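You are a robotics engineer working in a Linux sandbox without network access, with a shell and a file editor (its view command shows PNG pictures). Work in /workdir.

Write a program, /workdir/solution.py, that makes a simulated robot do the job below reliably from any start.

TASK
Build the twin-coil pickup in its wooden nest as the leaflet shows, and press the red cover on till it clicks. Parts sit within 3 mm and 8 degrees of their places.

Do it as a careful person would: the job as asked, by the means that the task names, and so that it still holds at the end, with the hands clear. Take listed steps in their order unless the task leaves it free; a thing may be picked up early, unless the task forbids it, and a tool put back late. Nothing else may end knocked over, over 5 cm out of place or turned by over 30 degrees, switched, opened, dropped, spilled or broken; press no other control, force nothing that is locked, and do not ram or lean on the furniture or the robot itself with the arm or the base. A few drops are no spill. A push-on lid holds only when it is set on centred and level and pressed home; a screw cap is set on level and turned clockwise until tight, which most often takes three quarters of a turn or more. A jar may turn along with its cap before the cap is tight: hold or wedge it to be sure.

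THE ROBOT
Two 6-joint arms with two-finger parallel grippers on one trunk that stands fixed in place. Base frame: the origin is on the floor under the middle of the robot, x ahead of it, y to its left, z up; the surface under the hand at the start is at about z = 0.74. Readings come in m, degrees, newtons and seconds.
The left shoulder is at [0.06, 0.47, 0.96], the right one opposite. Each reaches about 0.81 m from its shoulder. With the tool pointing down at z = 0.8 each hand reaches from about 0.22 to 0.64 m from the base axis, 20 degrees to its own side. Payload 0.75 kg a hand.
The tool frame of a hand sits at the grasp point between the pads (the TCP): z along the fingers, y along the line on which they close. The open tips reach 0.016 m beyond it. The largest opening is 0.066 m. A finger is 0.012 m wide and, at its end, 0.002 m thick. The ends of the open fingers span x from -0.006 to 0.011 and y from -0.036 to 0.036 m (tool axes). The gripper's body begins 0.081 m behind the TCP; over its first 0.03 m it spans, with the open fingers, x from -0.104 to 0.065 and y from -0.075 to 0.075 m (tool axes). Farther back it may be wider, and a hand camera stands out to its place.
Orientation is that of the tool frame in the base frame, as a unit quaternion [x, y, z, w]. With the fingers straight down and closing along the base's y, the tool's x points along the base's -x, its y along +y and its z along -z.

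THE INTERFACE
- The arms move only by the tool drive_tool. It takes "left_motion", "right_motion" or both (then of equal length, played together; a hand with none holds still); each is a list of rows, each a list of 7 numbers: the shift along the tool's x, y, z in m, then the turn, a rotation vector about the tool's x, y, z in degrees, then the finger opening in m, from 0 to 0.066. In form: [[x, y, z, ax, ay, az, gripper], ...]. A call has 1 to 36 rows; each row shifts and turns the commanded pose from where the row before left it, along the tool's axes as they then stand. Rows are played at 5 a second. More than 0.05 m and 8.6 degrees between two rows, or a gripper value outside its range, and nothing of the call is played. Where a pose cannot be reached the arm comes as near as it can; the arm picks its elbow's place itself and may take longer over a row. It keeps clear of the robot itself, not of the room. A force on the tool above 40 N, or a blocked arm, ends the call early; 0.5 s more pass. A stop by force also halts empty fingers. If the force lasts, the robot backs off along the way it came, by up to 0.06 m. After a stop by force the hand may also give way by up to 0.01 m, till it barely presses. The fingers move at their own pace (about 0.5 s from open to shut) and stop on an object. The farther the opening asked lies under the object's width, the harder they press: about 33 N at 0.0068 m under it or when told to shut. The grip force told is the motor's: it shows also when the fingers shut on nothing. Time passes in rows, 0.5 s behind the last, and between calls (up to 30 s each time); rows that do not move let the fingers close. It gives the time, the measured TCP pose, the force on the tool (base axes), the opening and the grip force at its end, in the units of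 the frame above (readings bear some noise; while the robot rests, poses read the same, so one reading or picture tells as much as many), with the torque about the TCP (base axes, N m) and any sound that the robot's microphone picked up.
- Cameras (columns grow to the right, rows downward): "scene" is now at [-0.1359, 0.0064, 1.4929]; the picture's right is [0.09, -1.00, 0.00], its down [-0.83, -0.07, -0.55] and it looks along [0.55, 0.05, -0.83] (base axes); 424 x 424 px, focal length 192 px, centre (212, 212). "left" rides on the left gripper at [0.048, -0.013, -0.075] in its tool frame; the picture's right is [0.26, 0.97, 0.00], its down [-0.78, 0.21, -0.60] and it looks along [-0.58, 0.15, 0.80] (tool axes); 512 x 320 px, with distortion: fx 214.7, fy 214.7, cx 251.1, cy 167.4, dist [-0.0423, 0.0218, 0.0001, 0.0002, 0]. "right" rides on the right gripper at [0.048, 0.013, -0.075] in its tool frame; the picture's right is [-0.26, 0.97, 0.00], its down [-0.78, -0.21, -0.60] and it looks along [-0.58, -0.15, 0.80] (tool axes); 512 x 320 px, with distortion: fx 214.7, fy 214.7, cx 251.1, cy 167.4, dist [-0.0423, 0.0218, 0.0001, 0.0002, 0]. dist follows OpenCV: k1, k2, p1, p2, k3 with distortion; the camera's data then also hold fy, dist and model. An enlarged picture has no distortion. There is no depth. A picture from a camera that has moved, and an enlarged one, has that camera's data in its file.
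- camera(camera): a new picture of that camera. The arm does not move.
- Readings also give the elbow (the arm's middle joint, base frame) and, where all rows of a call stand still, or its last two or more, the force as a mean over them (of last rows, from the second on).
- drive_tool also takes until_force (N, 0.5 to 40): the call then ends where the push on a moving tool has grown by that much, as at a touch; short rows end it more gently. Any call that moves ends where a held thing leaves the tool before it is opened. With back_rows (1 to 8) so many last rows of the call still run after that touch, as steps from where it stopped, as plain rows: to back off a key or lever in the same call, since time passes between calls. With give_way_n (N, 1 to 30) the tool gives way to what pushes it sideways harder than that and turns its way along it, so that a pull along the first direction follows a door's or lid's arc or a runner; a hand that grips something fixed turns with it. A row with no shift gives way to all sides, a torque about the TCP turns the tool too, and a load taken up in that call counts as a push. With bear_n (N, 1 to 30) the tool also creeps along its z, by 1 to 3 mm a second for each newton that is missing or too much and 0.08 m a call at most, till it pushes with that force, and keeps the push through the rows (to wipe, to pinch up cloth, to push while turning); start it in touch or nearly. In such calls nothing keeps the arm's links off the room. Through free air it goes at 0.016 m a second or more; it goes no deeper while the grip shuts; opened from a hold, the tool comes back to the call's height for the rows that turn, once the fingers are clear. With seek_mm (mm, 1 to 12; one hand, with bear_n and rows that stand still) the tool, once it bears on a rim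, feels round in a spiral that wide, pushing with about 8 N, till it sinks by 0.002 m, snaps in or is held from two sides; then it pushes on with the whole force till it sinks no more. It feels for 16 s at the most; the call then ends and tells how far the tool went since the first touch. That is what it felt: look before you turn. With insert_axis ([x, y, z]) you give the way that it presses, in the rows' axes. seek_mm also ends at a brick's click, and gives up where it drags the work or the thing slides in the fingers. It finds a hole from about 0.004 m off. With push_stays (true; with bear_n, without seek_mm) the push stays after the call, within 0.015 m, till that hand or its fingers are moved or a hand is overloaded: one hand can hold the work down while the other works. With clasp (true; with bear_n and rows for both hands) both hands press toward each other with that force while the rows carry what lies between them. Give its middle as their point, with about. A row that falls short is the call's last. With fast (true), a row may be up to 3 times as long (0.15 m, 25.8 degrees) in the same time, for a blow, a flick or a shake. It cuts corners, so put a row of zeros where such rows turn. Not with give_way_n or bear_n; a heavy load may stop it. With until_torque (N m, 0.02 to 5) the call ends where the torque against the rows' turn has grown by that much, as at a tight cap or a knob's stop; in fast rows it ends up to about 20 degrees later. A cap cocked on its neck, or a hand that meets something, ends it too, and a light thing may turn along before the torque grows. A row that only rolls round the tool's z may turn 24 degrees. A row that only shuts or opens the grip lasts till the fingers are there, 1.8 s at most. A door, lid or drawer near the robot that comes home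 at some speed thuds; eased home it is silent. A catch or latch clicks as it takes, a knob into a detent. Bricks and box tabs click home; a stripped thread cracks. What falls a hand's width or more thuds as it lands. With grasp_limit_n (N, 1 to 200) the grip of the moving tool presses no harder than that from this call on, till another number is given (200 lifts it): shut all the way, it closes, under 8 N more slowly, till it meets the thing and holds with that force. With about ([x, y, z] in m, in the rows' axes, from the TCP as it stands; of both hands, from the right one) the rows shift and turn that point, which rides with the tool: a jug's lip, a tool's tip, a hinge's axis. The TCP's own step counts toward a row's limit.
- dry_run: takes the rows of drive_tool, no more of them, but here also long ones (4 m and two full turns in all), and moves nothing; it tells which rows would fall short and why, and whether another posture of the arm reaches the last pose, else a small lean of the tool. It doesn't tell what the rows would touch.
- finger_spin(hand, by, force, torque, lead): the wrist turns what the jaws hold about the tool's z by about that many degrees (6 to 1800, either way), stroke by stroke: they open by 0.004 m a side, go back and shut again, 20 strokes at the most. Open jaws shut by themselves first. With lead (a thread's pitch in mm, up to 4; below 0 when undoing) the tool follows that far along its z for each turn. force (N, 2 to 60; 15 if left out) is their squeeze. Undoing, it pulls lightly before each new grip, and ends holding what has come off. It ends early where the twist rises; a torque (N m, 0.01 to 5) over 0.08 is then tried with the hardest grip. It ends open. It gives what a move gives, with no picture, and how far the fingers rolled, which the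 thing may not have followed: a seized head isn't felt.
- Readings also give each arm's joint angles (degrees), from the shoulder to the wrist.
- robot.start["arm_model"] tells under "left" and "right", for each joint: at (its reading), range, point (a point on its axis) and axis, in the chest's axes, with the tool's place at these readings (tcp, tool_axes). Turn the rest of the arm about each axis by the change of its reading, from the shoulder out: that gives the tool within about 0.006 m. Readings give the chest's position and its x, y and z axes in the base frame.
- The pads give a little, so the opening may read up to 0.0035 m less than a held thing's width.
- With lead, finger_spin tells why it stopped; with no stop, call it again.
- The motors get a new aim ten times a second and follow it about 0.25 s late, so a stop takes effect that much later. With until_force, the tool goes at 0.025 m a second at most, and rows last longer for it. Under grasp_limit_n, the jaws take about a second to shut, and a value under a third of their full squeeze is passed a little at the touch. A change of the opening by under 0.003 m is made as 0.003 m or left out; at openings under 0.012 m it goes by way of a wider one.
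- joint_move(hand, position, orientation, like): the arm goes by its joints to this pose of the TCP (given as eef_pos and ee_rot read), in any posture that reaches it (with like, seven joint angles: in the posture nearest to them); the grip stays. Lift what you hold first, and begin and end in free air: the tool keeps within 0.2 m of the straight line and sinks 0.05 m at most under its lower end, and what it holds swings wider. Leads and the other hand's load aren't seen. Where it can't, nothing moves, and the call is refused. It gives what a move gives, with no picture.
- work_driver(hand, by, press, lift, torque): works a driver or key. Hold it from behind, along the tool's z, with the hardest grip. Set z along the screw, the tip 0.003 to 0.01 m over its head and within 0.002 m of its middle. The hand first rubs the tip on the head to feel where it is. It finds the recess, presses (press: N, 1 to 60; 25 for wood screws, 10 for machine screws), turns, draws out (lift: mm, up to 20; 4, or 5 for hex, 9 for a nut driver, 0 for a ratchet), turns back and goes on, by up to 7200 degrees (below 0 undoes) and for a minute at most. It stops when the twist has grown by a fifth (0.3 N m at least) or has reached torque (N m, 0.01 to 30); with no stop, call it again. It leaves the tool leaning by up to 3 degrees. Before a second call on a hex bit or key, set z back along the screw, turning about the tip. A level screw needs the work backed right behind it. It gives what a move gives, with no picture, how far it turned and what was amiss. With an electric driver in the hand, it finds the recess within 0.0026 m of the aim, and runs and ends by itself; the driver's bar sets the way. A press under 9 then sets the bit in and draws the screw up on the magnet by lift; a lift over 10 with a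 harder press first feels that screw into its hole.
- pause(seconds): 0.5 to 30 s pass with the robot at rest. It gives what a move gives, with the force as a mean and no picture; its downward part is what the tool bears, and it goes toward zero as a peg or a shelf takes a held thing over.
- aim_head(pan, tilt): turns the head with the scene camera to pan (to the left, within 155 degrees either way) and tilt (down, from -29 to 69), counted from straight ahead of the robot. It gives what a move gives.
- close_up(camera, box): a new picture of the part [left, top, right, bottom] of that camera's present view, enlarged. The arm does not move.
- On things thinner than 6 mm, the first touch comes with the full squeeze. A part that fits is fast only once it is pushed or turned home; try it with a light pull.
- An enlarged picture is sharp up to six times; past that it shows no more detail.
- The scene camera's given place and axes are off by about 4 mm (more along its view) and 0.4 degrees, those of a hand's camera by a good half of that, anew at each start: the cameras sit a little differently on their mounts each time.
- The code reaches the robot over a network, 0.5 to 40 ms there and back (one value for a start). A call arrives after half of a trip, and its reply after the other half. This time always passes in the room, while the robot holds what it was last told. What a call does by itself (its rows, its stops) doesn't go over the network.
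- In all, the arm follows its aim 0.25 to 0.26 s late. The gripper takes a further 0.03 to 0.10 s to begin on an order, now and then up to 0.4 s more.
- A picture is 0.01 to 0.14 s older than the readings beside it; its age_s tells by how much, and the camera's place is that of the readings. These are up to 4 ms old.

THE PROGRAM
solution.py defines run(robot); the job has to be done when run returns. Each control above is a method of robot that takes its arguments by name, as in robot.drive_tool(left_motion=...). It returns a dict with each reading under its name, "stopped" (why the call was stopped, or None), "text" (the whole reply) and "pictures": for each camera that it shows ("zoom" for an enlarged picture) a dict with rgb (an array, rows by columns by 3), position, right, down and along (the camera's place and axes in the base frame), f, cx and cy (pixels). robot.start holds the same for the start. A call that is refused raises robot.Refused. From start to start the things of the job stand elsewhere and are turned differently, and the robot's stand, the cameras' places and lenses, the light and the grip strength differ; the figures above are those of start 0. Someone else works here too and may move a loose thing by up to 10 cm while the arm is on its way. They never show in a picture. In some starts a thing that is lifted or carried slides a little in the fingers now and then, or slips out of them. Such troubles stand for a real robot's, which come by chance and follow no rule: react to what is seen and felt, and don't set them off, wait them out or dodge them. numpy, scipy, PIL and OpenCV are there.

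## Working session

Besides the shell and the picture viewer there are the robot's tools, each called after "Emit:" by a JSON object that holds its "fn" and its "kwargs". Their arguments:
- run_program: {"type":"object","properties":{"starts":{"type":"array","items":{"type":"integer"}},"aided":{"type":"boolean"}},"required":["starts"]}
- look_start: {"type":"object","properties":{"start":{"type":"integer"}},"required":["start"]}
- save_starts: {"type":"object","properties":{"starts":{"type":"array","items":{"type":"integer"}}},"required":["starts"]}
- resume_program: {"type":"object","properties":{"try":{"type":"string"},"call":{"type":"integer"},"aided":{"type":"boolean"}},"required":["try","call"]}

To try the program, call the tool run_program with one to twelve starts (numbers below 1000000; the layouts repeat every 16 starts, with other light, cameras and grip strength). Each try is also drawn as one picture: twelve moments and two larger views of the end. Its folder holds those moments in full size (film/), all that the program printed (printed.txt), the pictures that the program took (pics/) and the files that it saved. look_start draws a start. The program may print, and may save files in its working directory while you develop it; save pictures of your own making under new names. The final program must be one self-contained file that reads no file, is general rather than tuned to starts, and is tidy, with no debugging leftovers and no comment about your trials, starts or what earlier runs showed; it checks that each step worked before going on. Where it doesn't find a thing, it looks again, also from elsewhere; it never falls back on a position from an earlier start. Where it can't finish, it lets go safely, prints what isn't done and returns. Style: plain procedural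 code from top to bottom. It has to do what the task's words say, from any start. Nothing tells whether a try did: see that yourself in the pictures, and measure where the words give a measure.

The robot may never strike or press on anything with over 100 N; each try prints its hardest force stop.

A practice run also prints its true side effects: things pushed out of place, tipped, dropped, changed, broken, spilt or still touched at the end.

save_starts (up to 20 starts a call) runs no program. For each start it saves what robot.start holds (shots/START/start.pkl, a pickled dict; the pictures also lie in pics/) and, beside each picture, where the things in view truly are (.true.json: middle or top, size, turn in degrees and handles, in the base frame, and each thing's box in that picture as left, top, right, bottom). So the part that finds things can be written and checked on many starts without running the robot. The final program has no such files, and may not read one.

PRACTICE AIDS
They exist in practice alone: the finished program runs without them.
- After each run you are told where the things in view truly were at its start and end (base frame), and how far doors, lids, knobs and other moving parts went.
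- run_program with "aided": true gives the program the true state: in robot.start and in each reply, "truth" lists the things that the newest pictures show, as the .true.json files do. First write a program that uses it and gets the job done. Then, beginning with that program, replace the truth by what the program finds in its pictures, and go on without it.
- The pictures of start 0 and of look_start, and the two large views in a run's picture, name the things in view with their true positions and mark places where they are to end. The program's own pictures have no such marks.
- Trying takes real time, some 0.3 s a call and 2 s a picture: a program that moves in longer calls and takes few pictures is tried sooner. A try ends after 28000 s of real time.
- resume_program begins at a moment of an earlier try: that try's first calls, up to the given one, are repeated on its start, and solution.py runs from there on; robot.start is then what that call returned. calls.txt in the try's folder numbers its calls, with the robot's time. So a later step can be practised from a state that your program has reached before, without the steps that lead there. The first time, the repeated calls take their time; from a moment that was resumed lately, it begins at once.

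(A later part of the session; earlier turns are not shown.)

Emit:
{"fn": "run_program", "kwargs": {"starts": [32,33,36,38,39,41,45,46], "aided": true}}

```text
start 32: the program ran to its end; ended at 711 s after 450 calls; force stops 0; side effects: none; picture: runs/032_start32/film.png
truly, at the start (base frame, m): green pickup base middle [0.358, -0.019, 0.762], turned -92.0 degrees; grey bar magnet middle [0.298, -0.211, 0.744], turned -68.0 degrees; wound coil middle [0.549, -0.199, 0.747], turned -120.0 degrees; grey bar magnet middle [0.478, -0.179, 0.744], turned 65.0 degrees; wound coil middle [0.39, -0.213, 0.747], turned -168.0 degrees; steel pole piece middle [0.614, 0.176, 0.75], turned 100.0 degrees; steel pole piece middle [0.63, -0.169, 0.75], turned -125.0 degrees; steel pole piece middle [0.418, 0.168, 0.75], turned 98.0 degrees; steel pole piece middle [0.43, 0.027, 0.75], turned -172.0 degrees; steel pole piece middle [0.33, 0.075, 0.75], turned -76.0 degrees; steel pole piece middle [0.366, 0.162, 0.75], turned -156.0 degrees; steel pole piece middle [0.302, 0.164, 0.75], turned -58.0 degrees; red pickup cover middle [0.619, -0.021, 0.754], turned 89.0 degrees; silver knurled nut middle [0.375, 0.255, 0.744], turned -90.0 degrees; silver knurled nut middle [0.435, 0.255, 0.744], turned -90.0 degrees; red tape gun middle [0.489, -0.378, 0.769], turned 5.0 degrees
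truly, at the end (base frame, m): green pickup base middle [0.479, -0.054, 0.766], turned -90.0 degrees; wound coil middle [0.468, -0.054, 0.771], turned -90.0 degrees; grey bar magnet middle [0.491, -0.054, 0.76], turned 90.0 degrees; wound coil middle [0.49, -0.055, 0.771], turned 90.0 degrees; steel pole piece middle [0.491, -0.064, 0.774], turned -135.0 degrees; steel pole piece middle [0.491, -0.026, 0.774], turned 105.0 degrees; steel pole piece middle [0.491, -0.083, 0.774], turned -135.0 degrees; steel pole piece middle [0.467, -0.026, 0.774], turned 136.0 degrees; steel pole piece middle [0.491, -0.045, 0.774], turned 74.0 degrees; steel pole piece middle [0.468, -0.083, 0.774], turned -134.0 degrees; steel pole piece middle [0.467, -0.045, 0.774], turned -74.0 degrees; steel pole piece middle [0.468, -0.064, 0.774], turned 32.0 degrees; red pickup cover middle [0.479, -0.054, 0.77], turned 90.0 degrees; tapered control panel middle [0.37, 0.4, 0.751], turned -90.0 degrees; brown carton left bottom flap middle [0.378, -0.565, 0.748], turned to 0.0 degrees (shut 90.0, open 0.0); brown carton front bottom flap middle [0.374, -0.595, 0.742], turned to 0.0 degrees (shut 90.0, open 0.0)
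truly, parts that move: brown carton left bottom flap turns from 90 (shut) to 0 (open) degrees: 0 at the start, 0 to 0 on the way, 0 at the end; brown carton front bottom flap turns from 90 (shut) to 0 (open) degrees: 0 at the start, 0 to 0 on the way, 0 at the end
The pickup is built and its cover is pressed home.

start 33: the program ran to its end; ended at 797 s after 473 calls; force stops 0; side effects: none; picture: runs/032_start33/film.png
truly, at the start (base frame, m): green pickup base middle [0.312, 0.178, 0.752], turned 143.0 degrees; grey bar magnet middle [0.363, -0.001, 0.744], turned 68.0 degrees; wound coil middle [0.417, -0.194, 0.747], turned -90.0 degrees; grey bar magnet middle [0.354, -0.211, 0.744], turned -97.0 degrees; wound coil middle [0.532, -0.228, 0.747], turned 162.0 degrees; steel pole piece middle [0.562, 0.192, 0.75], turned -31.0 degrees; steel pole piece middle [0.354, -0.117, 0.75], turned -140.0 degrees; steel pole piece middle [0.616, 0.059, 0.75], turned 62.0 degrees; steel pole piece middle [0.373, -0.205, 0.745], turned 80.0 degrees; steel pole piece middle [0.586, 0.025, 0.75], turned 106.0 degrees; red pickup cover middle [0.568, -0.104, 0.754], turned 92.0 degrees; silver knurled nut middle [0.325, 0.255, 0.744], turned -90.0 degrees; silver knurled nut middle [0.385, 0.255, 0.744], turned -90.0 degrees; silver knurled nut middle [0.445, 0.255, 0.744], turned -90.0 degrees; red jack nut middle [0.505, 0.255, 0.744], turned -90.0 degrees; red tape gun middle [0.439, -0.378, 0.769], turned 5.0 degrees
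truly, at the end (base frame, m): green pickup base middle [0.431, -0.054, 0.766], turned -90.0 degrees; grey bar magnet middle [0.443, -0.055, 0.76], turned 90.0 degrees; wound coil middle [0.419, -0.054, 0.771], turned -90.0 degrees; grey bar magnet middle [0.42, -0.054, 0.76], turned 90.0 degrees; wound coil middle [0.442, -0.054, 0.771], turned -90.0 degrees; steel pole piece middle [0.442, -0.044, 0.774], turned 18.0 degrees; steel pole piece middle [0.443, -0.064, 0.774], turned -51.0 degrees; steel pole piece middle [0.42, -0.083, 0.774], turned 77.0 degrees; steel pole piece middle [0.42, -0.044, 0.774], turned 17.0 degrees; steel pole piece middle [0.443, -0.082, 0.774], turned -152.0 degrees; steel pole piece middle [0.419, -0.026, 0.774], turned 63.0 degrees; steel pole piece middle [0.419, -0.063, 0.774], turned 122.0 degrees; steel pole piece middle [0.442, -0.025, 0.774], turned -25.0 degrees; red pickup cover middle [0.431, -0.054, 0.77], turned 90.0 degrees; tapered control panel middle [0.32, 0.4, 0.751], turned -90.0 degrees; brown carton left bottom flap middle [0.328, -0.565, 0.748], turned to 0.0 degrees (shut 90.0, open 0.0)
truly, parts that move: brown carton left bottom flap turns from 90 (shut) to 0 (open) degrees: 0 at the start, 0 to 0 on the way, 0 at the end; brown carton front bottom flap turns from 90 (shut) to 0 (open) degrees: 0 at the start, 0 to 0 on the way, 0 at the end; brown carton left wall turns from 90 (shut) to 0 (open) degrees: 2 at the start, 2 to 2 on the way, 2 at the end; brown carton left top flap turns from 90 (shut) to 0 (open) degrees: 0 at the start, 0 to 0 on the way, 0 at the end
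The pickup is built and its cover is pressed home.

start 36: the program ran to its end; ended at 737 s after 479 calls; force stops 0; side effects: none; picture: runs/032_start36/film.png
truly, at the start (base frame, m): green pickup base middle [0.323, -0.119, 0.759], turned 45.0 degrees; grey bar magnet middle [0.595, -0.233, 0.744], turned 47.0 degrees; wound coil middle [0.37, -0.245, 0.747], turned -5.0 degrees; grey bar magnet middle [0.278, -0.22, 0.744], turned -120.0 degrees; wound coil middle [0.516, -0.221, 0.747], turned -91.0 degrees; steel pole piece middle [0.555, -0.118, 0.75], turned -84.0 degrees; steel pole piece middle [0.6, 0.1, 0.75], turned -149.0 degrees; steel pole piece middle [0.358, 0.144, 0.75], turned -160.0 degrees; steel pole piece middle [0.343, 0.1, 0.75], turned 112.0 degrees; steel pole piece middle [0.558, 0.159, 0.75], turned 118.0 degrees; steel pole piece middle [0.52, -0.125, 0.75], turned -28.0 degrees; red pickup cover middle [0.574, -0.011, 0.754], turned -113.0 degrees; red tape gun middle [0.439, -0.378, 0.769], turned 5.0 degrees; silver knurled nut middle [0.325, 0.255, 0.744], turned -90.0 degrees; silver knurled nut middle [0.385, 0.255, 0.744], turned -90.0 degrees; brown carton left wall middle [0.415, -0.565, 0.748], turned to 2.0 degrees (shut 90.0, open 0.0)
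truly, at the end (base frame, m): green pickup base middle [0.431, -0.054, 0.766], turned -90.0 degrees; wound coil middle [0.443, -0.055, 0.771], turned -90.0 degrees; wound coil middle [0.419, -0.054, 0.771], turned -90.0 degrees; steel pole piece middle [0.442, -0.083, 0.774], turned 165.0 degrees; steel pole piece middle [0.419, -0.026, 0.774], turned 165.0 degrees; steel pole piece middle [0.443, -0.045, 0.774], turned -167.0 degrees; steel pole piece middle [0.443, -0.064, 0.774], turned -151.0 degrees; steel pole piece middle [0.419, -0.083, 0.774], turned -88.0 degrees; steel pole piece middle [0.419, -0.044, 0.774], turned 51.0 degrees; steel pole piece middle [0.443, -0.026, 0.774], turned 134.0 degrees; steel pole piece middle [0.419, -0.064, 0.774], turned -85.0 degrees; red pickup cover middle [0.431, -0.054, 0.77], turned -90.0 degrees; tapered control panel middle [0.32, 0.4, 0.751], turned -90.0 degrees; brown carton left bottom flap middle [0.328, -0.565, 0.748], turned to 0.0 degrees (shut 90.0, open 0.0); brown carton front bottom flap middle [0.324, -0.595, 0.742], turned to 0.0 degrees (shut 90.0, open 0.0); brown carton left wall middle [0.415, -0.565, 0.748], turned to 2.0 degrees (shut 90.0, open 0.0)
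truly, parts that move: brown carton left wall turns from 90 (shut) to 0 (open) degrees: 2 at the start, 2 to 2 on the way, 2 at the end; brown carton left bottom flap turns from 90 (shut) to 0 (open) degrees: 0 at the start, 0 to 0 on the way, 0 at the end; brown carton front bottom flap turns from 90 (shut) to 0 (open) degrees: 0 at the start, 0 to 0 on the way, 0 at the end; brown carton left top flap turns from 90 (shut) to 0 (open) degrees: 0 at the start, 0 to 0 on the way, 0 at the end
The pickup is built and its cover is pressed home.

start 38: the program ran to its end; ended at 846 s after 551 calls; force stops 0; side effects: none; picture: runs/032_start38/film.png
truly, at the start (base frame, m): green pickup base middle [0.408, -0.189, 0.757], turned 52.0 degrees; grey bar magnet middle [0.68, -0.247, 0.744], turned 146.0 degrees; wound coil middle [0.47, -0.295, 0.747], turned 179.0 degrees; wound coil middle [0.596, -0.242, 0.747], turned -81.0 degrees; steel pole piece middle [0.405, 0.031, 0.75], turned -51.0 degrees; steel pole piece middle [0.36, -0.042, 0.75], turned -67.0 degrees; steel pole piece middle [0.419, -0.037, 0.75], turned 90.0 degrees; steel pole piece middle [0.414, -0.008, 0.75], turned -113.0 degrees; steel pole piece middle [0.37, 0.083, 0.75], turned -18.0 degrees; steel pole piece middle [0.385, 0.115, 0.75], turned -18.0 degrees; steel pole piece middle [0.65, 0.101, 0.75], turned 79.0 degrees; red pickup cover middle [0.675, -0.099, 0.754], turned -88.0 degrees; silver knurled nut middle [0.425, 0.205, 0.744], turned -90.0 degrees; silver knurled nut middle [0.485, 0.205, 0.744], turned -90.0 degrees; silver knurled nut middle [0.545, 0.205, 0.744], turned -90.0 degrees; tapered control panel middle [0.42, 0.35, 0.751], turned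 -90.0 degrees
truly, at the end (base frame, m): green pickup base middle [0.531, -0.104, 0.766], turned -90.0 degrees; grey bar magnet middle [0.52, -0.104, 0.76], turned -90.0 degrees; wound coil middle [0.542, -0.104, 0.771], turned 90.0 degrees; grey bar magnet middle [0.542, -0.104, 0.76], turned 90.0 degrees; wound coil middle [0.52, -0.104, 0.771], turned -90.0 degrees; steel pole piece middle [0.543, -0.113, 0.774], turned -75.0 degrees; steel pole piece middle [0.543, -0.094, 0.774], turned -10.0 degrees; steel pole piece middle [0.543, -0.132, 0.774], turned 14.0 degrees; steel pole piece middle [0.52, -0.095, 0.774], turned 135.0 degrees; steel pole piece middle [0.519, -0.076, 0.774], turned -70.0 degrees; steel pole piece middle [0.519, -0.114, 0.774], turned -75.0 degrees; steel pole piece middle [0.519, -0.133, 0.774], turned -28.0 degrees; steel pole piece middle [0.542, -0.075, 0.774], turned 40.0 degrees; red pickup cover middle [0.531, -0.104, 0.77], turned -90.0 degrees; tapered control panel middle [0.42, 0.35, 0.751], turned -90.0 degrees; brown carton left bottom flap middle [0.428, -0.615, 0.748], turned to 0.0 degrees (shut 90.0, open 0.0)
truly, parts that move: brown carton left bottom flap turns from 90 (shut) to 0 (open) degrees: 0 at the start, 0 to 0 on the way, 0 at the end; brown carton front bottom flap turns from 90 (shut) to 0 (open) degrees: 0 at the start, 0 to 0 on the way, 0 at the end; brown carton left top flap turns from 90 (shut) to 0 (open) degrees: 0 at the start, 0 to 0 on the way, 0 at the end; brown carton left wall turns from 90 (shut) to 0 (open) degrees: 2 at the start, 2 to 2 on the way, 2 at the end
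The pickup is built and its cover is pressed home.

start 39: the program ran to its end; ended at 786 s after 486 calls; force stops 0; side effects: none; picture: runs/032_start39/film.png
truly, at the start (base frame, m): green pickup base middle [0.391, 0.226, 0.758], turned -129.0 degrees; grey bar magnet middle [0.459, 0.035, 0.744], turned -159.0 degrees; wound coil middle [0.539, -0.192, 0.747], turned -21.0 degrees; grey bar magnet middle [0.424, -0.215, 0.744], turned -27.0 degrees; wound coil middle [0.348, 0.023, 0.747], turned 13.0 degrees; steel pole piece middle [0.36, -0.151, 0.75], turned -34.0 degrees; steel pole piece middle [0.378, 0.125, 0.745], turned -87.0 degrees; steel pole piece middle [0.318, 0.095, 0.75], turned 171.0 degrees; steel pole piece middle [0.59, 0.045, 0.75], turned 123.0 degrees; steel pole piece middle [0.634, 0.103, 0.75], turned -2.0 degrees; steel pole piece middle [0.417, -0.165, 0.75], turned 139.0 degrees; steel pole piece middle [0.307, -0.095, 0.75], turned -102.0 degrees; steel pole piece middle [0.537, -0.08, 0.75], turned -101.0 degrees; red pickup cover middle [0.598, -0.061, 0.754], turned 99.0 degrees; silver knurled nut middle [0.375, 0.255, 0.744], turned -90.0 degrees; silver knurled nut middle [0.495, 0.255, 0.744], turned -90.0 degrees
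truly, at the end (base frame, m): green pickup base middle [0.48, -0.054, 0.766], turned 90.0 degrees; grey bar magnet middle [0.469, -0.055, 0.76], turned -89.0 degrees; wound coil middle [0.469, -0.054, 0.771], turned 90.0 degrees; wound coil middle [0.492, -0.054, 0.771], turned 90.0 degrees; steel pole piece middle [0.492, -0.083, 0.774], turned -134.0 degrees; steel pole piece middle [0.492, -0.045, 0.774], turned 30.0 degrees; steel pole piece middle [0.469, -0.045, 0.774], turned 105.0 degrees; steel pole piece middle [0.468, -0.026, 0.774], turned 100.0 degrees; steel pole piece middle [0.492, -0.026, 0.774], turned -35.0 degrees; steel pole piece middle [0.469, -0.083, 0.774], turned 75.0 degrees; steel pole piece middle [0.492, -0.063, 0.774], turned 165.0 degrees; steel pole piece middle [0.468, -0.064, 0.774], turned -105.0 degrees; red pickup cover middle [0.48, -0.054, 0.77], turned 90.0 degrees; tapered control panel middle [0.37, 0.4, 0.751], turned -90.0 degrees; brown carton left bottom flap middle [0.378, -0.565, 0.748], turned to 0.0 degrees (shut 90.0, open 0.0); brown carton front bottom flap middle [0.374, -0.595, 0.742], turned to 0.0 degrees (shut 90.0, open 0.0)
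truly, parts that move: brown carton left bottom flap turns from 90 (shut) to 0 (open) degrees: 0 at the start, 0 to 0 on the way, 0 at the end; brown carton front bottom flap turns from 90 (shut) to 0 (open) degrees: 0 at the start, 0 to 0 on the way, 0 at the end
The pickup is built and its cover is pressed home.

start 41: the program ran to its end; ended at 730 s after 480 calls; force stops 0; side effects: none; picture: runs/032_start41/film.png
truly, at the start (base frame, m): green pickup base middle [0.291, 0.175, 0.752], turned -72.0 degrees; grey bar magnet middle [0.351, 0.023, 0.744], turned 89.0 degrees; wound coil middle [0.567, -0.131, 0.747], turned -51.0 degrees; grey bar magnet middle [0.294, -0.132, 0.744], turned -14.0 degrees; wound coil middle [0.428, -0.057, 0.747], turned -5.0 degrees; steel pole piece middle [0.295, -0.109, 0.745], turned 166.0 degrees; steel pole piece middle [0.544, 0.326, 0.75], turned -73.0 degrees; steel pole piece middle [0.308, -0.068, 0.75], turned 29.0 degrees; steel pole piece middle [0.374, 0.306, 0.75], turned 99.0 degrees; steel pole piece middle [0.465, 0.279, 0.75], turned -56.0 degrees; steel pole piece middle [0.55, 0.053, 0.75], turned 17.0 degrees; steel pole piece middle [0.33, 0.024, 0.75], turned -101.0 degrees; steel pole piece middle [0.523, -0.019, 0.75], turned -70.0 degrees; red pickup cover middle [0.577, 0.147, 0.754], turned -120.0 degrees; silver knurled nut middle [0.325, 0.355, 0.744], turned -90.0 degrees; silver knurled nut middle [0.385, 0.355, 0.744], turned -90.0 degrees
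truly, at the end (base frame, m): green pickup base middle [0.431, 0.044, 0.766], turned 90.0 degrees; grey bar magnet middle [0.443, 0.044, 0.76], turned 90.0 degrees; wound coil middle [0.442, 0.044, 0.771], turned -90.0 degrees; wound coil middle [0.419, 0.045, 0.771], turned 90.0 degrees; steel pole piece middle [0.443, 0.016, 0.774], turned -15.0 degrees; steel pole piece middle [0.419, 0.054, 0.774], turned -135.0 degrees; steel pole piece middle [0.442, 0.073, 0.774], turned 29.0 degrees; steel pole piece middle [0.442, 0.035, 0.774], turned -76.0 degrees; steel pole piece middle [0.419, 0.074, 0.774], turned 75.0 degrees; steel pole piece middle [0.419, 0.035, 0.774], turned -44.0 degrees; steel pole piece middle [0.442, 0.054, 0.774], turned -115.0 degrees; steel pole piece middle [0.419, 0.016, 0.774], turned -110.0 degrees; red pickup cover middle [0.431, 0.044, 0.77], turned -90.0 degrees; tapered control panel middle [0.32, 0.5, 0.751], turned -90.0 degrees; brown carton left bottom flap middle [0.328, -0.465, 0.748], turned to 0.0 degrees (shut 90.0, open 0.0); brown carton front bottom flap middle [0.324, -0.495, 0.742], turned to 0.0 degrees (shut 90.0, open 0.0)
truly, parts that move: brown carton left bottom flap turns from 90 (shut) to 0 (open) degrees: 0 at the start, 0 to 0 on the way, 0 at the end; brown carton front bottom flap turns from 90 (shut) to 0 (open) degrees: 0 at the start, 0 to 0 on the way, 0 at the end
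The pickup is built and its cover is pressed home.

start 45: the program ran to its end; ended at 664 s after 435 calls; force stops 0; side effects: none; picture: runs/032_start45/film.png
truly, at the start (base frame, m): green pickup base middle [0.313, -0.005, 0.762], turned -90.0 degrees; grey bar magnet middle [0.282, -0.202, 0.744], turned -138.0 degrees; wound coil middle [0.423, -0.163, 0.747], turned 127.0 degrees; grey bar magnet middle [0.292, -0.092, 0.744], turned -178.0 degrees; wound coil middle [0.533, -0.183, 0.747], turned 106.0 degrees; steel pole piece middle [0.489, 0.223, 0.75], turned -94.0 degrees; steel pole piece middle [0.376, -0.009, 0.75], turned 50.0 degrees; steel pole piece middle [0.557, 0.149, 0.75], turned -50.0 degrees; steel pole piece middle [0.439, 0.244, 0.75], turned 153.0 degrees; steel pole piece middle [0.349, -0.088, 0.75], turned -45.0 degrees; steel pole piece middle [0.271, 0.127, 0.75], turned 178.0 degrees; steel pole piece middle [0.326, -0.177, 0.745], turned -48.0 degrees; steel pole piece middle [0.381, 0.078, 0.75], turned -87.0 degrees; red pickup cover middle [0.532, 0.023, 0.754], turned 142.0 degrees; red tape gun middle [0.439, -0.328, 0.769], turned 5.0 degrees; silver knurled nut middle [0.325, 0.305, 0.744], turned -90.0 degrees
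truly, at the end (base frame, m): green pickup base middle [0.431, -0.005, 0.766], turned -90.0 degrees; grey bar magnet middle [0.419, -0.005, 0.76], turned 90.0 degrees; wound coil middle [0.442, -0.005, 0.771], turned 90.0 degrees; grey bar magnet middle [0.443, -0.005, 0.76], turned 90.0 degrees; wound coil middle [0.419, -0.005, 0.771], turned 90.0 degrees; steel pole piece middle [0.419, 0.023, 0.774], turned -105.0 degrees; steel pole piece middle [0.419, -0.015, 0.774], turned -38.0 degrees; steel pole piece middle [0.442, 0.024, 0.774], turned -45.0 degrees; steel pole piece middle [0.442, -0.014, 0.774], turned 155.0 degrees; steel pole piece middle [0.418, 0.005, 0.774], turned -44.0 degrees; steel pole piece middle [0.419, -0.033, 0.774], turned -124.0 degrees; steel pole piece middle [0.442, -0.033, 0.774], turned -103.0 degrees; steel pole piece middle [0.442, 0.005, 0.774], turned -75.0 degrees; red pickup cover middle [0.431, -0.005, 0.77], turned 90.0 degrees; tapered control panel middle [0.32, 0.45, 0.751], turned -90.0 degrees; brown carton left bottom flap middle [0.328, -0.515, 0.748], turned to 0.0 degrees (shut 90.0, open 0.0)
truly, parts that move: brown carton left bottom flap turns from 90 (shut) to 0 (open) degrees: 0 at the start, 0 to 0 on the way, 0 at the end; brown carton front bottom flap turns from 90 (shut) to 0 (open) degrees: 0 at the start, 0 to 0 on the way, 0 at the end
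The pickup is built and its cover is pressed home.

start 46: the program ran to its end; ended at 895 s after 441 calls; force stops 0; side effects: none; picture: runs/032_start46/film.png
truly, at the start (base frame, m): green pickup base middle [0.371, -0.004, 0.76], turned -108.0 degrees; grey bar magnet middle [0.365, -0.198, 0.744], turned -112.0 degrees; wound coil middle [0.45, -0.235, 0.747], turned -89.0 degrees; grey bar magnet middle [0.317, -0.018, 0.744], turned -95.0 degrees; wound coil middle [0.595, -0.2, 0.747], turned -123.0 degrees; steel pole piece middle [0.407, -0.145, 0.75], turned -23.0 degrees; steel pole piece middle [0.387, 0.085, 0.75], turned 124.0 degrees; steel pole piece middle [0.581, 0.177, 0.75], turned -17.0 degrees; steel pole piece middle [0.441, 0.203, 0.75], turned 104.0 degrees; red pickup cover middle [0.59, -0.002, 0.754], turned -85.0 degrees; red tape gun middle [0.489, -0.378, 0.769], turned 5.0 degrees; silver knurled nut middle [0.375, 0.255, 0.744], turned -90.0 degrees; silver knurled nut middle [0.435, 0.255, 0.744], turned -90.0 degrees; brown carton left bottom flap middle [0.378, -0.565, 0.748], turned to 0.0 degrees (shut 90.0, open 0.0); brown carton left wall middle [0.465, -0.565, 0.748], turned to 2.0 degrees (shut 90.0, open 0.0); brown carton left top flap middle [0.552, -0.565, 0.748], turned to 0.0 degrees (shut 90.0, open 0.0)
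truly, at the end (base frame, m): 
truly, parts that move: brown carton left bottom flap turns from 90 (shut) to 0 (open) degrees: 0 at the start, 0 to 0 on the way, 0 at the end; brown carton left wall turns from 90 (shut) to 0 (open) degrees: 2 at the start, 2 to 2 on the way, 2 at the end; brown carton left top flap turns from 90 (shut) to 0 (open) degrees: 0 at the start, 0 to 0 on the way, 0 at the end; brown carton front bottom flap turns from 90 (shut) to 0 (open) degrees: 0 at the start, 0 to 0 on the way, 0 at the end
Not done, because a cover could not be found, grasped or fitted. Still to fit: cover x 1.
```

```bash
cd /workdir && python3 dev/sum.py 032 20
```

```text
== 032_start32 449 707s bas:0 mag:00 coi:00 pol:010000000 cov:01 pre:FT The pickup is built and its cover is pressed home.
   184 held 0.94 [-0.3 0.04 -0.1 -0.49 -3.2 -0.18]
   371 PLAN cover [611. -17. 754.] right [52. 32. 0. 35. -13. 18.] cost 13.01 aside
   397 check cover 0.99 [-2.82 3.68 -0.56 -0.01 -0.09 -10.34]
   unfinished 394 PLAN cover [603. -42. 754.] right [52. 0. 0. 40. 0. 0.] cost 0.83 [0. 0.]
== 032_start33 472 793s bas:0 mag:00 coi:00 pol:0000001200 cov:0 pre:FT The pickup is built and its cover is pressed home.
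   9 dropped doubtful pole [357.3 -33.38 744.71] 0.51
   146 check coil 0.14 [1.37 -1.12 0.02 -0. -0. 0.25]
   151 dropped doubtful pole [653.66 70.8 744.71] 0.5
   151 survey 10 min worth 0.7
   unfinished 143 PLAN coil [535. -235. 747.] right [22. 0. 0. 25. 0. 0.] cost 0.12 [0. -11.6]
   354 check pole 0.71 [0.19 2.79 -0.02 8.4 0.02 0. ]
   unfinished 351 PLAN pole [378. -211. 745.] right [9. 0. 0. 55. 0. 0.] cost 4.31 [-28.5 -11.6]
   357 check pole 0.69 [0.06 1.35 -0.45 -0.55 0. -0. ]
   380 PLAN pole [499. -16. 745.] right [9. 0. 0. 75. 0. 0.] cost 12.32 aside
== 032_start36 478 733s bas:00 mag:00 coi:00 pol:00000000 cov:0 pre:FT The pickup is built and its cover is pressed home.
   51 REPLY drive_tool stopped in row 6 (right hand): the held thing left the tool; the commanded pose is now the measured one ['st
   53 SEATED base inf False
   58 dropped doubtful pole [644.45 72.45 744.71] 0.5
   58 survey 14 min worth 0.74
   unfinished 42 PLAN base [322. -113. 749.] right [27. -42. 0. 30. 0. 0.] cost 0.13 [0. 0.]
   83 SEATED base 4.94 [-1.7 0.42 2.3 0.05 2.81 -0.39]
== 032_start38 550 842s bas:00 mag:00 coi:00 pol:00000000 cov:0 pre:FT The pickup is built and its cover is pressed home.
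   9 dropped doubtful pole [730.93 43.21 744.71] 0.5
   73 SEATED base 5.16 [-1.66 -0.28 2.54 0.06 2.78 0.1 ]
   95 PLAN magnet [674. -249. 744.] right [12. 0. 0. 35. 13. -6.] cost 7.96 aside
   121 check magnet 0.26 [1.12 0.24 -0.02 -0. -0. 5.73]
   126 dropped doubtful pole [730.93 43.21 744.71] 0.5
   126 survey 13 min worth 0.66
   unfinished 119 PLAN magnet [654. -258. 744.] right [12. 0. 0. 35. 0. 0.] cost 0.57 [0. 11.6]
   154 PLAN pole [507. -22. 759.] right [9. 0. 0. 25. 0. 0.] cost 5.14 aside
   182 PLAN magnet [490. -29. 744.] right [12. 20. 0. 20. 0. 0.] cost 7.1 aside
   479 dragged [-8.07 -3.17 1.96 -1.03 0.9 -0.34]
   482 dropped doubtful magnet [572.3 -112.28 742.89] 0.62
   483 dropped doubtful pole [730.94 43.21 744.71] 0.5
   485 survey 2 min worth 0.99
   485 PLAN cover [635. -123. 754.] right [52. 32. 0. 43. -13. 6.] cost 9.84 aside
   510 check cover 0.99 [-3.02 3.7 0.13 -0.02 -0.06 -4.57]
== 032_start39 485 782s bas:0 mag:00 coi:00 pol:010000101200 cov:0 pre:FT The pickup is built and its cover is pressed home.
   56 held 0.87 [0.33 0.18 0.09 0.65 -6.16 1.66]
   266 check pole 0.63 [-0.22 0.39 -0.04 -0.01 0. 0. ]
   395 check pole 0.78 [0.08 -2.49 -0.02 -6.4 -0. 0. ]
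   unfinished 393 PLAN pole [378. 123. 745.] left [9. 0. 0. 55. 0. 0.] cost 4.3 [9.5 -11.6]
   397 check pole 0.67 [0.11 -0.11 -0.23 -0.14 0. 0. ]
   422 PLAN cover [597. -62. 754.] right [52. 32. 0. 35. 0. 18.] cost 11.39 aside
   444 check cover 0.99 [-2.31 -3.89 -0.47 -0.02 -0.06 -0.06]
== 032_start41 479 726s bas:0 mag:00 coi:00 pol:0010001000 cov:0 pre:FT The pickup is built and its cover is pressed home.
   9 dropped doubtful pole [360.94 48.85 744.72] 0.65
   108 held 0.8 [-0.02 -0.21 0.87 0.36 5.68 1.43]
   156 PLAN coil [576. -130. 747.] right [22. 0. 0. 20. 0. 12.] cost 8.01 aside
   239 held 0.99 [-1.29 0.15 -0.33 -0.13 -3.64 -0.08]
   416 PLAN cover [585. 148. 754.] left [52. 0. 0. 20. 0. -12.] cost 7.11 aside
== 032_start45 434 660s bas:0 mag:00 coi:00 pol:00000000123 cov:0 pre:FT The pickup is built and its cover is pressed home.
   9 dropped doubtful pole [615.57 164.92 744.71] 0.51
   314 PLAN pole [322. -178. 745.] right [9. 0. 0. 115. 0. 0.] cost 9.36 aside
   317 check pole 0.83 [-0.06 3.33 0.33 4.04 -0. 0. ]
   338 check pole 0.63 [-0.22 0.5 -0.29 -0.87 -0. -0. ]
   348 held 0.9 [-0.63 -0.09 -3.09 -0.09 -0.57 0. ]
== 032_start46 440 889s bas:0 mag:00 coi:00 pol:00000000 Not done, because a cover could not be found, grasped or fitted. Still to fit: cover x 1.
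   355 PLAN cover [589. -1. 754.] right [52. 32. 0. 43. -13. 12.] cost 11.7 aside
   367 REPLY drive_tool stopped in row 9 (right hand): the held thing left the tool; the commanded pose is now the measured one ['st
   367 put down False [20.48 19.96 -106.3 -76.3 -29.51 106. ] 0.0
   372 dropped doubtful magnet [522.33 -57.49 742.69] 0.59
   374 dropped doubtful magnet [522.34 -57.38 742.8 ] 0.65
   375 survey 1 min worth 0.7
   378 check cover 0.41 [-0.43 -0.77 -0.43 0.01 0.01 0.11]
   380 dropped doubtful magnet [522.11 -57.25 742.98] 0.61
   382 dropped doubtful magnet [522.23 -57.39 742.89] 0.65
   383 dropped doubtful magnet [660.72 279.79 740.48] 0.67
   383 survey 0 min worth 0
   384 dropped doubtful magnet [522.04 -57.29 743.02] 0.57
   386 dropped doubtful magnet [522.31 -57.37 742.82] 0.64
   387 dropped doubtful magnet [659.86 237.24 741.42] 0.61
   387 survey 0 min worth 0
   390 by hand [598.35 115.79 740. ] 0
   394 by hand [598.72 -24.21 740. ] 0
   397 by hand [599.15 -184.21 740. ] 0
   399 by hand [478.8 -54.53 740. ] 0
   402 by hand [428.21 165.33 740. ] 0
```

```bash
cd /workdir; rm -rf src_032; cp -r src src_032; awk '/^\[355/{f=1} f' runs/032_start46/out.txt | grep -v "   step\|dropped" | head -14 | cut -c1-200; sed -n '364,369p' runs/032_start46/calls.txt | cut -c1-200; python3 dev/show.py 032_start46 1 3 _368_ _372_ _378_ _394_ _399_
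```

```text
[355 589s] seat coil 0.96 [-0.01  1.07 -0.   -0.01 -0.01 -0.02]
[355 589s] after pole 1.0 [ 0.39  0.38 -1.37 -0.09  0.56 -0.  ]
[355 589s] SEATED pole -1.33 [ 0.39  0.38 -1.37 -0.09  0.56 -0.  ]
[355 589s] CHECKPOINT
[355 589s] PLAN cover [589.  -1. 754.] right [ 52.  32.   0.  43. -13.  12.] cost 11.7 aside
[358 603s] check cover 0.99 [ 0.05 -0.51  0.1   0.05 -0.03  0.08]
[365 610s] grip 0.39 width 54.1 [-0.18  0.2  -0.39] [-1.59 -0.13 -0.66 -0.51  0.51  0.37]
[367 621s] REPLY drive_tool stopped in row 9 (right hand): the held thing left the tool; the commanded pose is now the measured one ['stopped in row 9 (right hand): the held thing left the tool; the c
[367 621s] put down False [  20.48   19.96 -106.3   -76.3   -29.51  106.  ] 0.0
[375 627s] survey [('cov', [555, -181, 753], 0.7)]
[375 627s] CHECKPOINT
[375 627s] PLAN cover [ 555. -181.  753.] right [52.  0.  0. 25.  0.  0.] cost 0.55 [0. 0.]
[378 650s] check cover 0.41 [-0.43 -0.77 -0.43  0.01  0.01  0.11]
[383 654s] survey []
364 608.7 s drive_tool
365 610.1 s drive_tool
366 617.9 s drive_tool
367 620.6 s drive_tool
368 620.7 s close_up
369 621.8 s drive_tool
```

View /tmp/m.png

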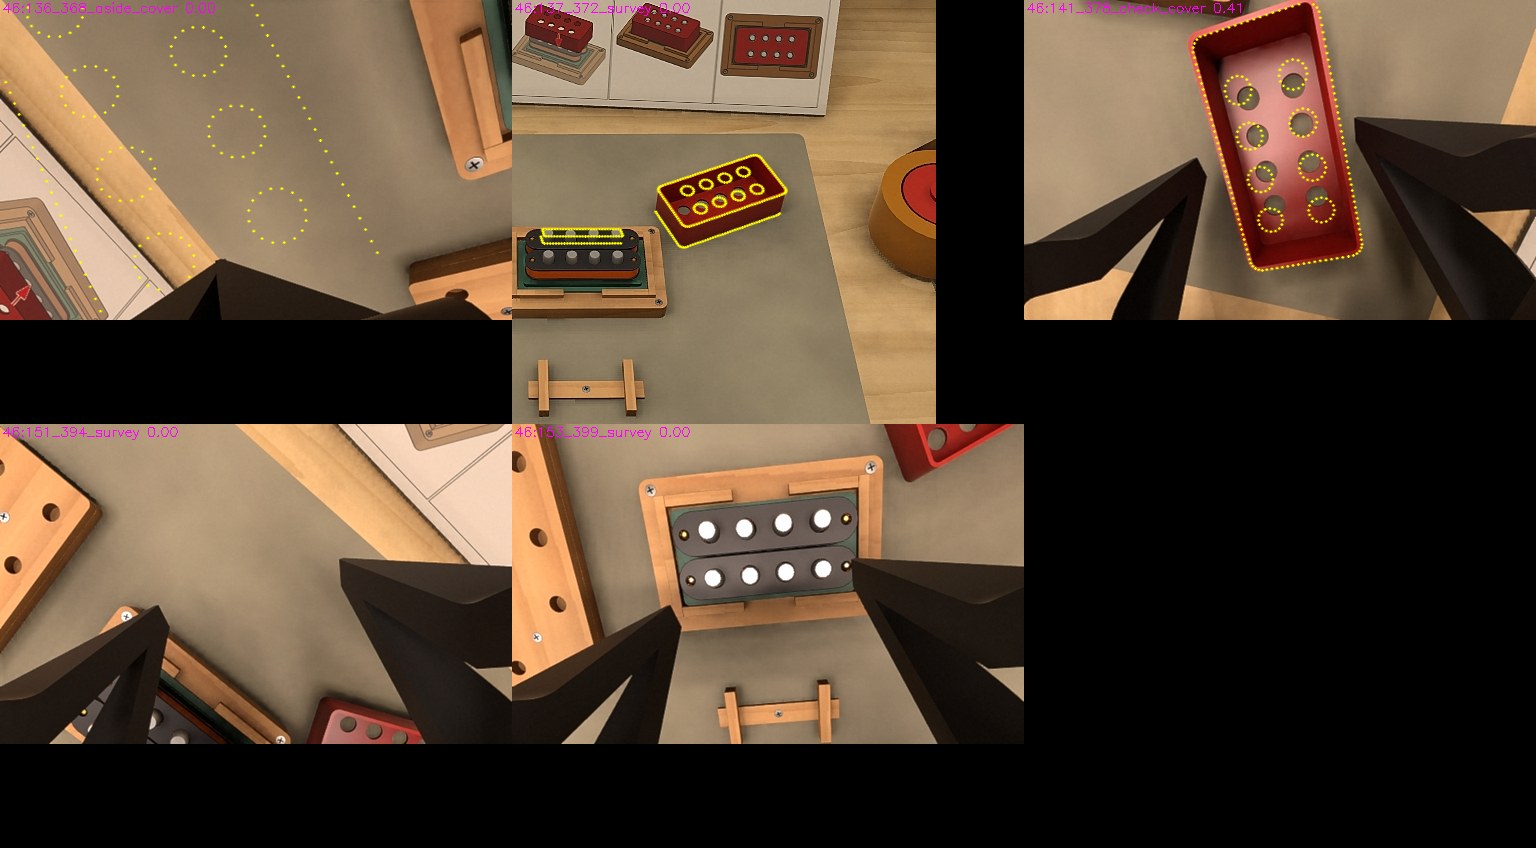

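```bash
cd /workdir && wc -l src/* && cat src/g_plan.py
```

```text
  119 src/a_geom.py
  125 src/b_shapes.py
  169 src/c_move.py
  174 src/d_fit.py
  181 src/e_find.py
  259 src/f_look.py
  211 src/g_plan.py
  414 src/h_work.py
 1652 total

# ---------------------------------------------------------------- choosing a grasp
# A grasp gives the tool's pose in the part's frame; the fingers close along the part's y. At a positive
# lean the camera is above the fingers. A rough grasp only serves to put a part somewhere handier.

def grasp(width, x, z, lean, cost=0.0, y=0.0, yaw=0.0, roll=0.0, rough=False):
    """The fingers' lowest corner lies z mm above the part's underside."""
    lean, yaw, roll = lean * DEG, yaw * DEG, roll * DEG
    z += 5 * abs(np.sin(lean)) * (abs(lean) < 1.1) + width / 2 * abs(np.tan(roll))
    tool = shift(x * MM, y * MM, z * MM) @ turn(2, yaw) @ turn(0, roll) @ turn(1, np.pi + lean) @ shift(*-TIP)
    tag = np.round([width, x, y, lean / DEG, yaw / DEG, roll / DEG])  # DEBUG
    return {"tag": tag, "tool": tool, "width": width * MM / np.cos(roll), "cost": cost, "rough": rough}  # DEBUG
    return {"tool": tool, "width": width * MM / np.cos(roll), "cost": cost, "rough": rough}


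def skew_grasps(width, x, z):
    """Rough grasps that reach farther, because the hand need not be square to the part."""
    return [grasp(width, x, z, lean, abs(x) / 30 + (roll / 10) ** 2 + (yaw / 10) ** 2, 0, yaw, roll, True)
            for x, lean, yaw, roll in lattice([-x, 0, x], [-52, -35, 20, 35, 43], [-13, 0, 13], [-18, -12, -6, 0, 6, 12, 18])]


LEANS = range(-35, 45, 5)
GRASPS = {
    "base": [grasp(27, x, 9, lean) for x in (-PIN, PIN) for lean in LEANS]
    + [grasp(3.8, PIN, 9, lean, 2, y, yaw, rough=True) for y in (-ROW, ROW) for yaw in range(0, 360, 15) for lean in (0, 15, 30)],
    "magnet": [grasp(12, x, z, lean, abs(x) / 8 + z - 3.2) for x in (0, -8, 8, -16, 16) for z in (3.2, 4.4) for lean in LEANS]
    + skew_grasps(12, 20, 1.5),
    "coil": [grasp(21.9, x, 8.5, lean, abs(x) / 7) for x in (0, -8, 8, -16, 16) for lean in LEANS] + skew_grasps(21.9, 20, 2),
    "pole": [grasp(9.4, 0, 9.5, lean) for lean in range(-55, 60, 5)]
    + [grasp(9.4, 0, 10.6, lean, rough=True) for lean in (65, 75, 90, 105, 115)],
    "cover": [grasp(51.9, x, 9, lean, abs(x) / 15) for x in (0, -12, 12, -24, 24) for lean in LEANS] + skew_grasps(51.9, 32, 3),
}
TOUCHES = [grasp(0, 0, 0, lean, yaw=yaw) for lean, yaw in lattice(range(-55, 50, 5), range(0, 360, 15))]
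ASPECTS = {kind: [turn(2, 0), turn(2, np.pi)] for kind in SEATS}
ASPECTS["pole"] = [end @ turn(2, a * DEG) for end in (np.eye(4), END_OVER) for a in range(0, 360, 15)]
DEPTHS = {"base": 4.7 * MM, "magnet": 4 * MM, "coil": 13.7 * MM, "pole": 14 * MM, "cover": 22 * MM}  # how far each goes in
GAPS = [(14 * MM, 0.0), (9 * MM, 0.5), (5.5 * MM, 2.0)]  # how much wider than the part the fingers open, and the cost
RELEASE = 3.5 * MM


def height_maps(job, but=None):
    heights = height_map(job, but)
    return [widen(heights, margin * MM) for margin in (0, 1, 2, 4)]


def posture_cost(arm, tool):
    """How badly a pose suits the arm and its camera, counting its failures there."""
    if tool[2, 2] > -0.5 or abs(tool[2, 1]) > 0.33:
        return np.inf
    joints = joints_for(arm, tool)
    if room(joints) < 1.5 * DEG:
        return np.inf
    sight = np.arccos(unit(tool[:3, :3] @ (arm["mount"][:3, 3] - TIP))[2])
    strain = (max(0, 60 - joints[2] / DEG) / 12) ** 2 + (max(0, 30 - joints[4] / DEG) / 10) ** 2
    failures = sum(distance(T, tool) < 0.015 and np.abs(T - tool).max() < 0.2 for T in arm["failed"])
    return strain + (sight / 0.6) ** 2 + 8 * tool[2, 1] ** 2 + failures ** 2


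def squeeze_cost(job, maps, points):
    """How close the points come to other things."""
    for heights, cost in zip(maps[::-1], (0, 1, 3, 8)):
        if overlap(job, heights, points) <= 0:
            return cost
    return np.inf


def best_pick(job, arm, thing, hold, maps):
    """The cheapest way to take a thing with this grasp: cost, aspect and opening."""
    best = (np.inf, None, None)
    for aspect in ASPECTS[thing["kind"]]:
        tool = thing["pose"] @ aspect @ hold["tool"]
        posture = posture_cost(arm, tool) + hold["cost"]
        for gap, cost in GAPS:
            if posture + cost < best[0]:
                opening = min(OPEN, hold["width"] + gap)
                cost += posture + squeeze_cost(job, maps, apply(tool, hand_points(hold["width"], opening)))
                best = min(best, (cost, aspect, opening), key=lambda b: b[0])
    return best


def hand_stop(job, heights, tool, width):
    """How far above this pose the hand has to stay."""
    return max(0, overlap(job, heights, apply(tool, hand_points(width, width + RELEASE))))


def best_place(job, arm, kind, target, hold, maps, depth):
    """The cheapest way to put a part down with this grasp: cost and aspect."""
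    costs = [1.5 * posture_cost(arm, target @ aspect @ hold["tool"]) for aspect in ASPECTS[kind]]
    best = (np.inf, None)
    for k in np.argsort(costs):
        tool = target @ ASPECTS[kind][k] @ hold["tool"]
        if costs[k] < best[0] and hand_stop(job, maps[1], tool, hold["width"]) <= 0.45 * depth:
            tight = hand_stop(job, maps[3], tool, hold["width"]) > 0.9 * depth
            best = min(best, (costs[k] + 2 * tight, ASPECTS[kind][k]), key=lambda b: b[0])
    return best


def endings(job, kind, seats, maps):
    """Every arm and grasp that can bring this kind of part to one of the seats."""
    plans = []
    for hand, arm in job["arms"].items():
        seat = max(seats, key=lambda s: s[1, 3] + SIDE[hand] * s[0, 3])
        for hold in GRASPS[kind]:
            cost, aspect = (np.inf, None) if hold["rough"] else best_place(job, arm, kind, job["nest"] @ seat, hold, maps, DEPTHS[kind])
            if aspect is not None:
                plans.append({"hand": hand, "hold": hold, "cost": cost, "seat": seat, "target": job["nest"] @ seat @ aspect})
    return sorted(plans, key=lambda p: p["cost"] + p["hold"]["cost"])


def plan_direct(job, thing, plans, maps, limit=np.inf):
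    """The cheapest of the plans with a pick put before it, or None."""
    best = None
    for plan in plans:
        if plan["cost"] + plan["hold"]["cost"] < limit:
            cost, aspect, opening = best_pick(job, job["arms"][plan["hand"]], thing, plan["hold"], maps)
            if cost + plan["cost"] < limit:
                limit = cost + plan["cost"]
                best = dict(plan, cost=limit, thing=thing, aspect=aspect, opening=opening)
    return best


def free_spots(job, thing, maps, lies):
    """Poses on the bare mat with room round them, the nearest first."""
    heights, points = widen(maps[0], 0.016), part_points(thing["kind"])
    spots = [job["nest"] @ shift(x, y) for x, y in lattice(np.arange(-0.19, 0.2, 0.02), np.arange(-0.13, 0.14, 0.02))]
    for spot in sorted(spots, key=lambda s: distance(s, thing["pose"])):
        for lie in lies:
            if distance(spot, thing["pose"]) > 0.02 and overlap(job, heights, apply(spot @ lie, points)) < MM:
                yield spot @ lie


def plan_aside(job, thing, plans, maps):
    """A plan that puts the thing on the mat where it is easy to take again, or None."""
    kind = thing["kind"]
    picks = [(*best_pick(job, arm, thing, hold, maps), arm, hold) for arm in job["arms"].values() for hold in GRASPS[kind]]
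    picks = sorted([p for p in picks if np.isfinite(p[0])], key=lambda p: p[0])[:6]
    turned = [turn(2, a * DEG) for a in (0, 30, 150, 60, 120, 90)]
    for lies in [[shift()], [T @ LIES[-1][1] for T in turned]] if kind == "pole" else [turned]:
        for target in free_spots(job, thing, maps, lies) if picks else []:
            for cost, aspect, opening, arm, hold in picks:
                more, end = best_place(job, arm, kind, target, hold, maps, 0)
                if more < cost + 4:
                    onward = plan_direct(job, dict(thing, pose=target), plans, maps, plans[0]["cost"] + (3 if target[2, 2] > 0.5 else 7))
                    if onward:
                        return {"hand": arm["hand"], "hold": hold, "cost": cost + onward["cost"] + 5, "seat": None,
                                "target": target @ end, "thing": thing, "aspect": aspect, "opening": opening}
                    break
    return None


def fingertip_pose(arm, spot):
    """The handiest pose in which the shut fingertips rest on a spot."""
    tools = [shift(*spot) @ touch["tool"] for touch in TOUCHES]
    return min(tools, key=lambda T: posture_cost(arm, T) + 10 * T[2, 2])


def plan_drag(job, thing, maps):
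    """A plan that slides a long part over the free mat with a fingertip, toward an arm if it can; or None."""
    kind, pose, plans = thing["kind"], thing["pose"], []
    spots = lattice([HOLES[0], HOLES[-1]], [-ROW, ROW] if kind in ("base", "cover") else [0], [SIZES[kind][2]]) * MM
    for hand, arm in job["arms"].items():
        for spot in apply(pose, spots):
            tool = fingertip_pose(arm, spot)
            body = np.vstack([apply(pose, part_points(kind)), apply(tool, hand_points(0))])
            inward = unit(np.array([0.06, 0.47 * SIDE[hand], spot[2]]) - spot)
            for swing in np.arange(-150, 181, 30) * DEG:
                way = apply(turn(2, swing), 0.045 * inward)
                if all(overlap(job, maps[0], body + part * way) < 2 * MM for part in (0.3, 0.6, 0.9, 1.2)):
                    pushing = way @ (spot - middle(thing)) < 0
                    plans.append({"hand": hand, "thing": thing, "tool": tool, "way": way,
                                  "cost": posture_cost(arm, tool) + 3 * abs(swing) + 3 * pushing})
    return min([p for p in plans if np.isfinite(p["cost"])], key=lambda p: p["cost"], default=None)


def neighbours(job, thing, margin):
    """The other loose things that lie over this one or within a margin of it, the highest first."""
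    own = widen(height_map(dict(job, things=[thing])) - height_map(dict(job, things=[])), margin)
    shadows = [apply(t["pose"], part_points(t["kind"])) * [1, 1, 0] + [0, 0, TABLE] for t in job["things"]]
    near = [t for t, shadow in zip(job["things"], shadows) if t is not thing and overlap(job, own, shadow) > MM]
    return sorted(near, key=lambda t: -middle(t)[2])


def urgency(job, thing):
    """What lies in the nest comes first, then what stands upright and is seen best."""
    in_nest = np.all(np.abs(apply(inverse(job["nest"]), middle(thing))[:2]) < [0.06, 0.035])
    return 2 * in_nest + upright(thing) + thing["worth"]


def make_plan(job, kind, seats):
    """What to move next so as to fill one of the seats, or None."""
    options = []
    for thing in sorted([t for t in job["things"] if t["kind"] == kind], key=lambda t: -urgency(job, t)):
        maps = height_maps(job, thing)
        riders = [t for t in neighbours(job, thing, MM) if middle(t)[2] > middle(thing)[2] + 5 * MM and t["kind"] == "pole"]
        plans = endings(job, kind, seats, maps)
        plan = None if riders else plan_direct(job, thing, plans, maps)
        if plan and plan["cost"] < plans[0]["cost"] + 7:
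            return plan
        options.append((thing, maps, plans, plan, riders))
    for thing, maps, plans, plan, riders in options:
        found = [p for p in (plan, None if riders else plan_aside(job, thing, plans, maps)) if p]
        if found:
            return min(found, key=lambda p: p["cost"])
        for other in riders or neighbours(job, thing, 0.02):
            maps = height_maps(job, other)
            plan = plan_aside(job, other, endings(job, other["kind"], SEATS[other["kind"]], maps), maps)
            if plan:
                return plan
    drags = (plan_drag(job, thing, maps) for thing, maps, *_ in options if kind != "pole")
    return next(filter(None, drags), None)
```

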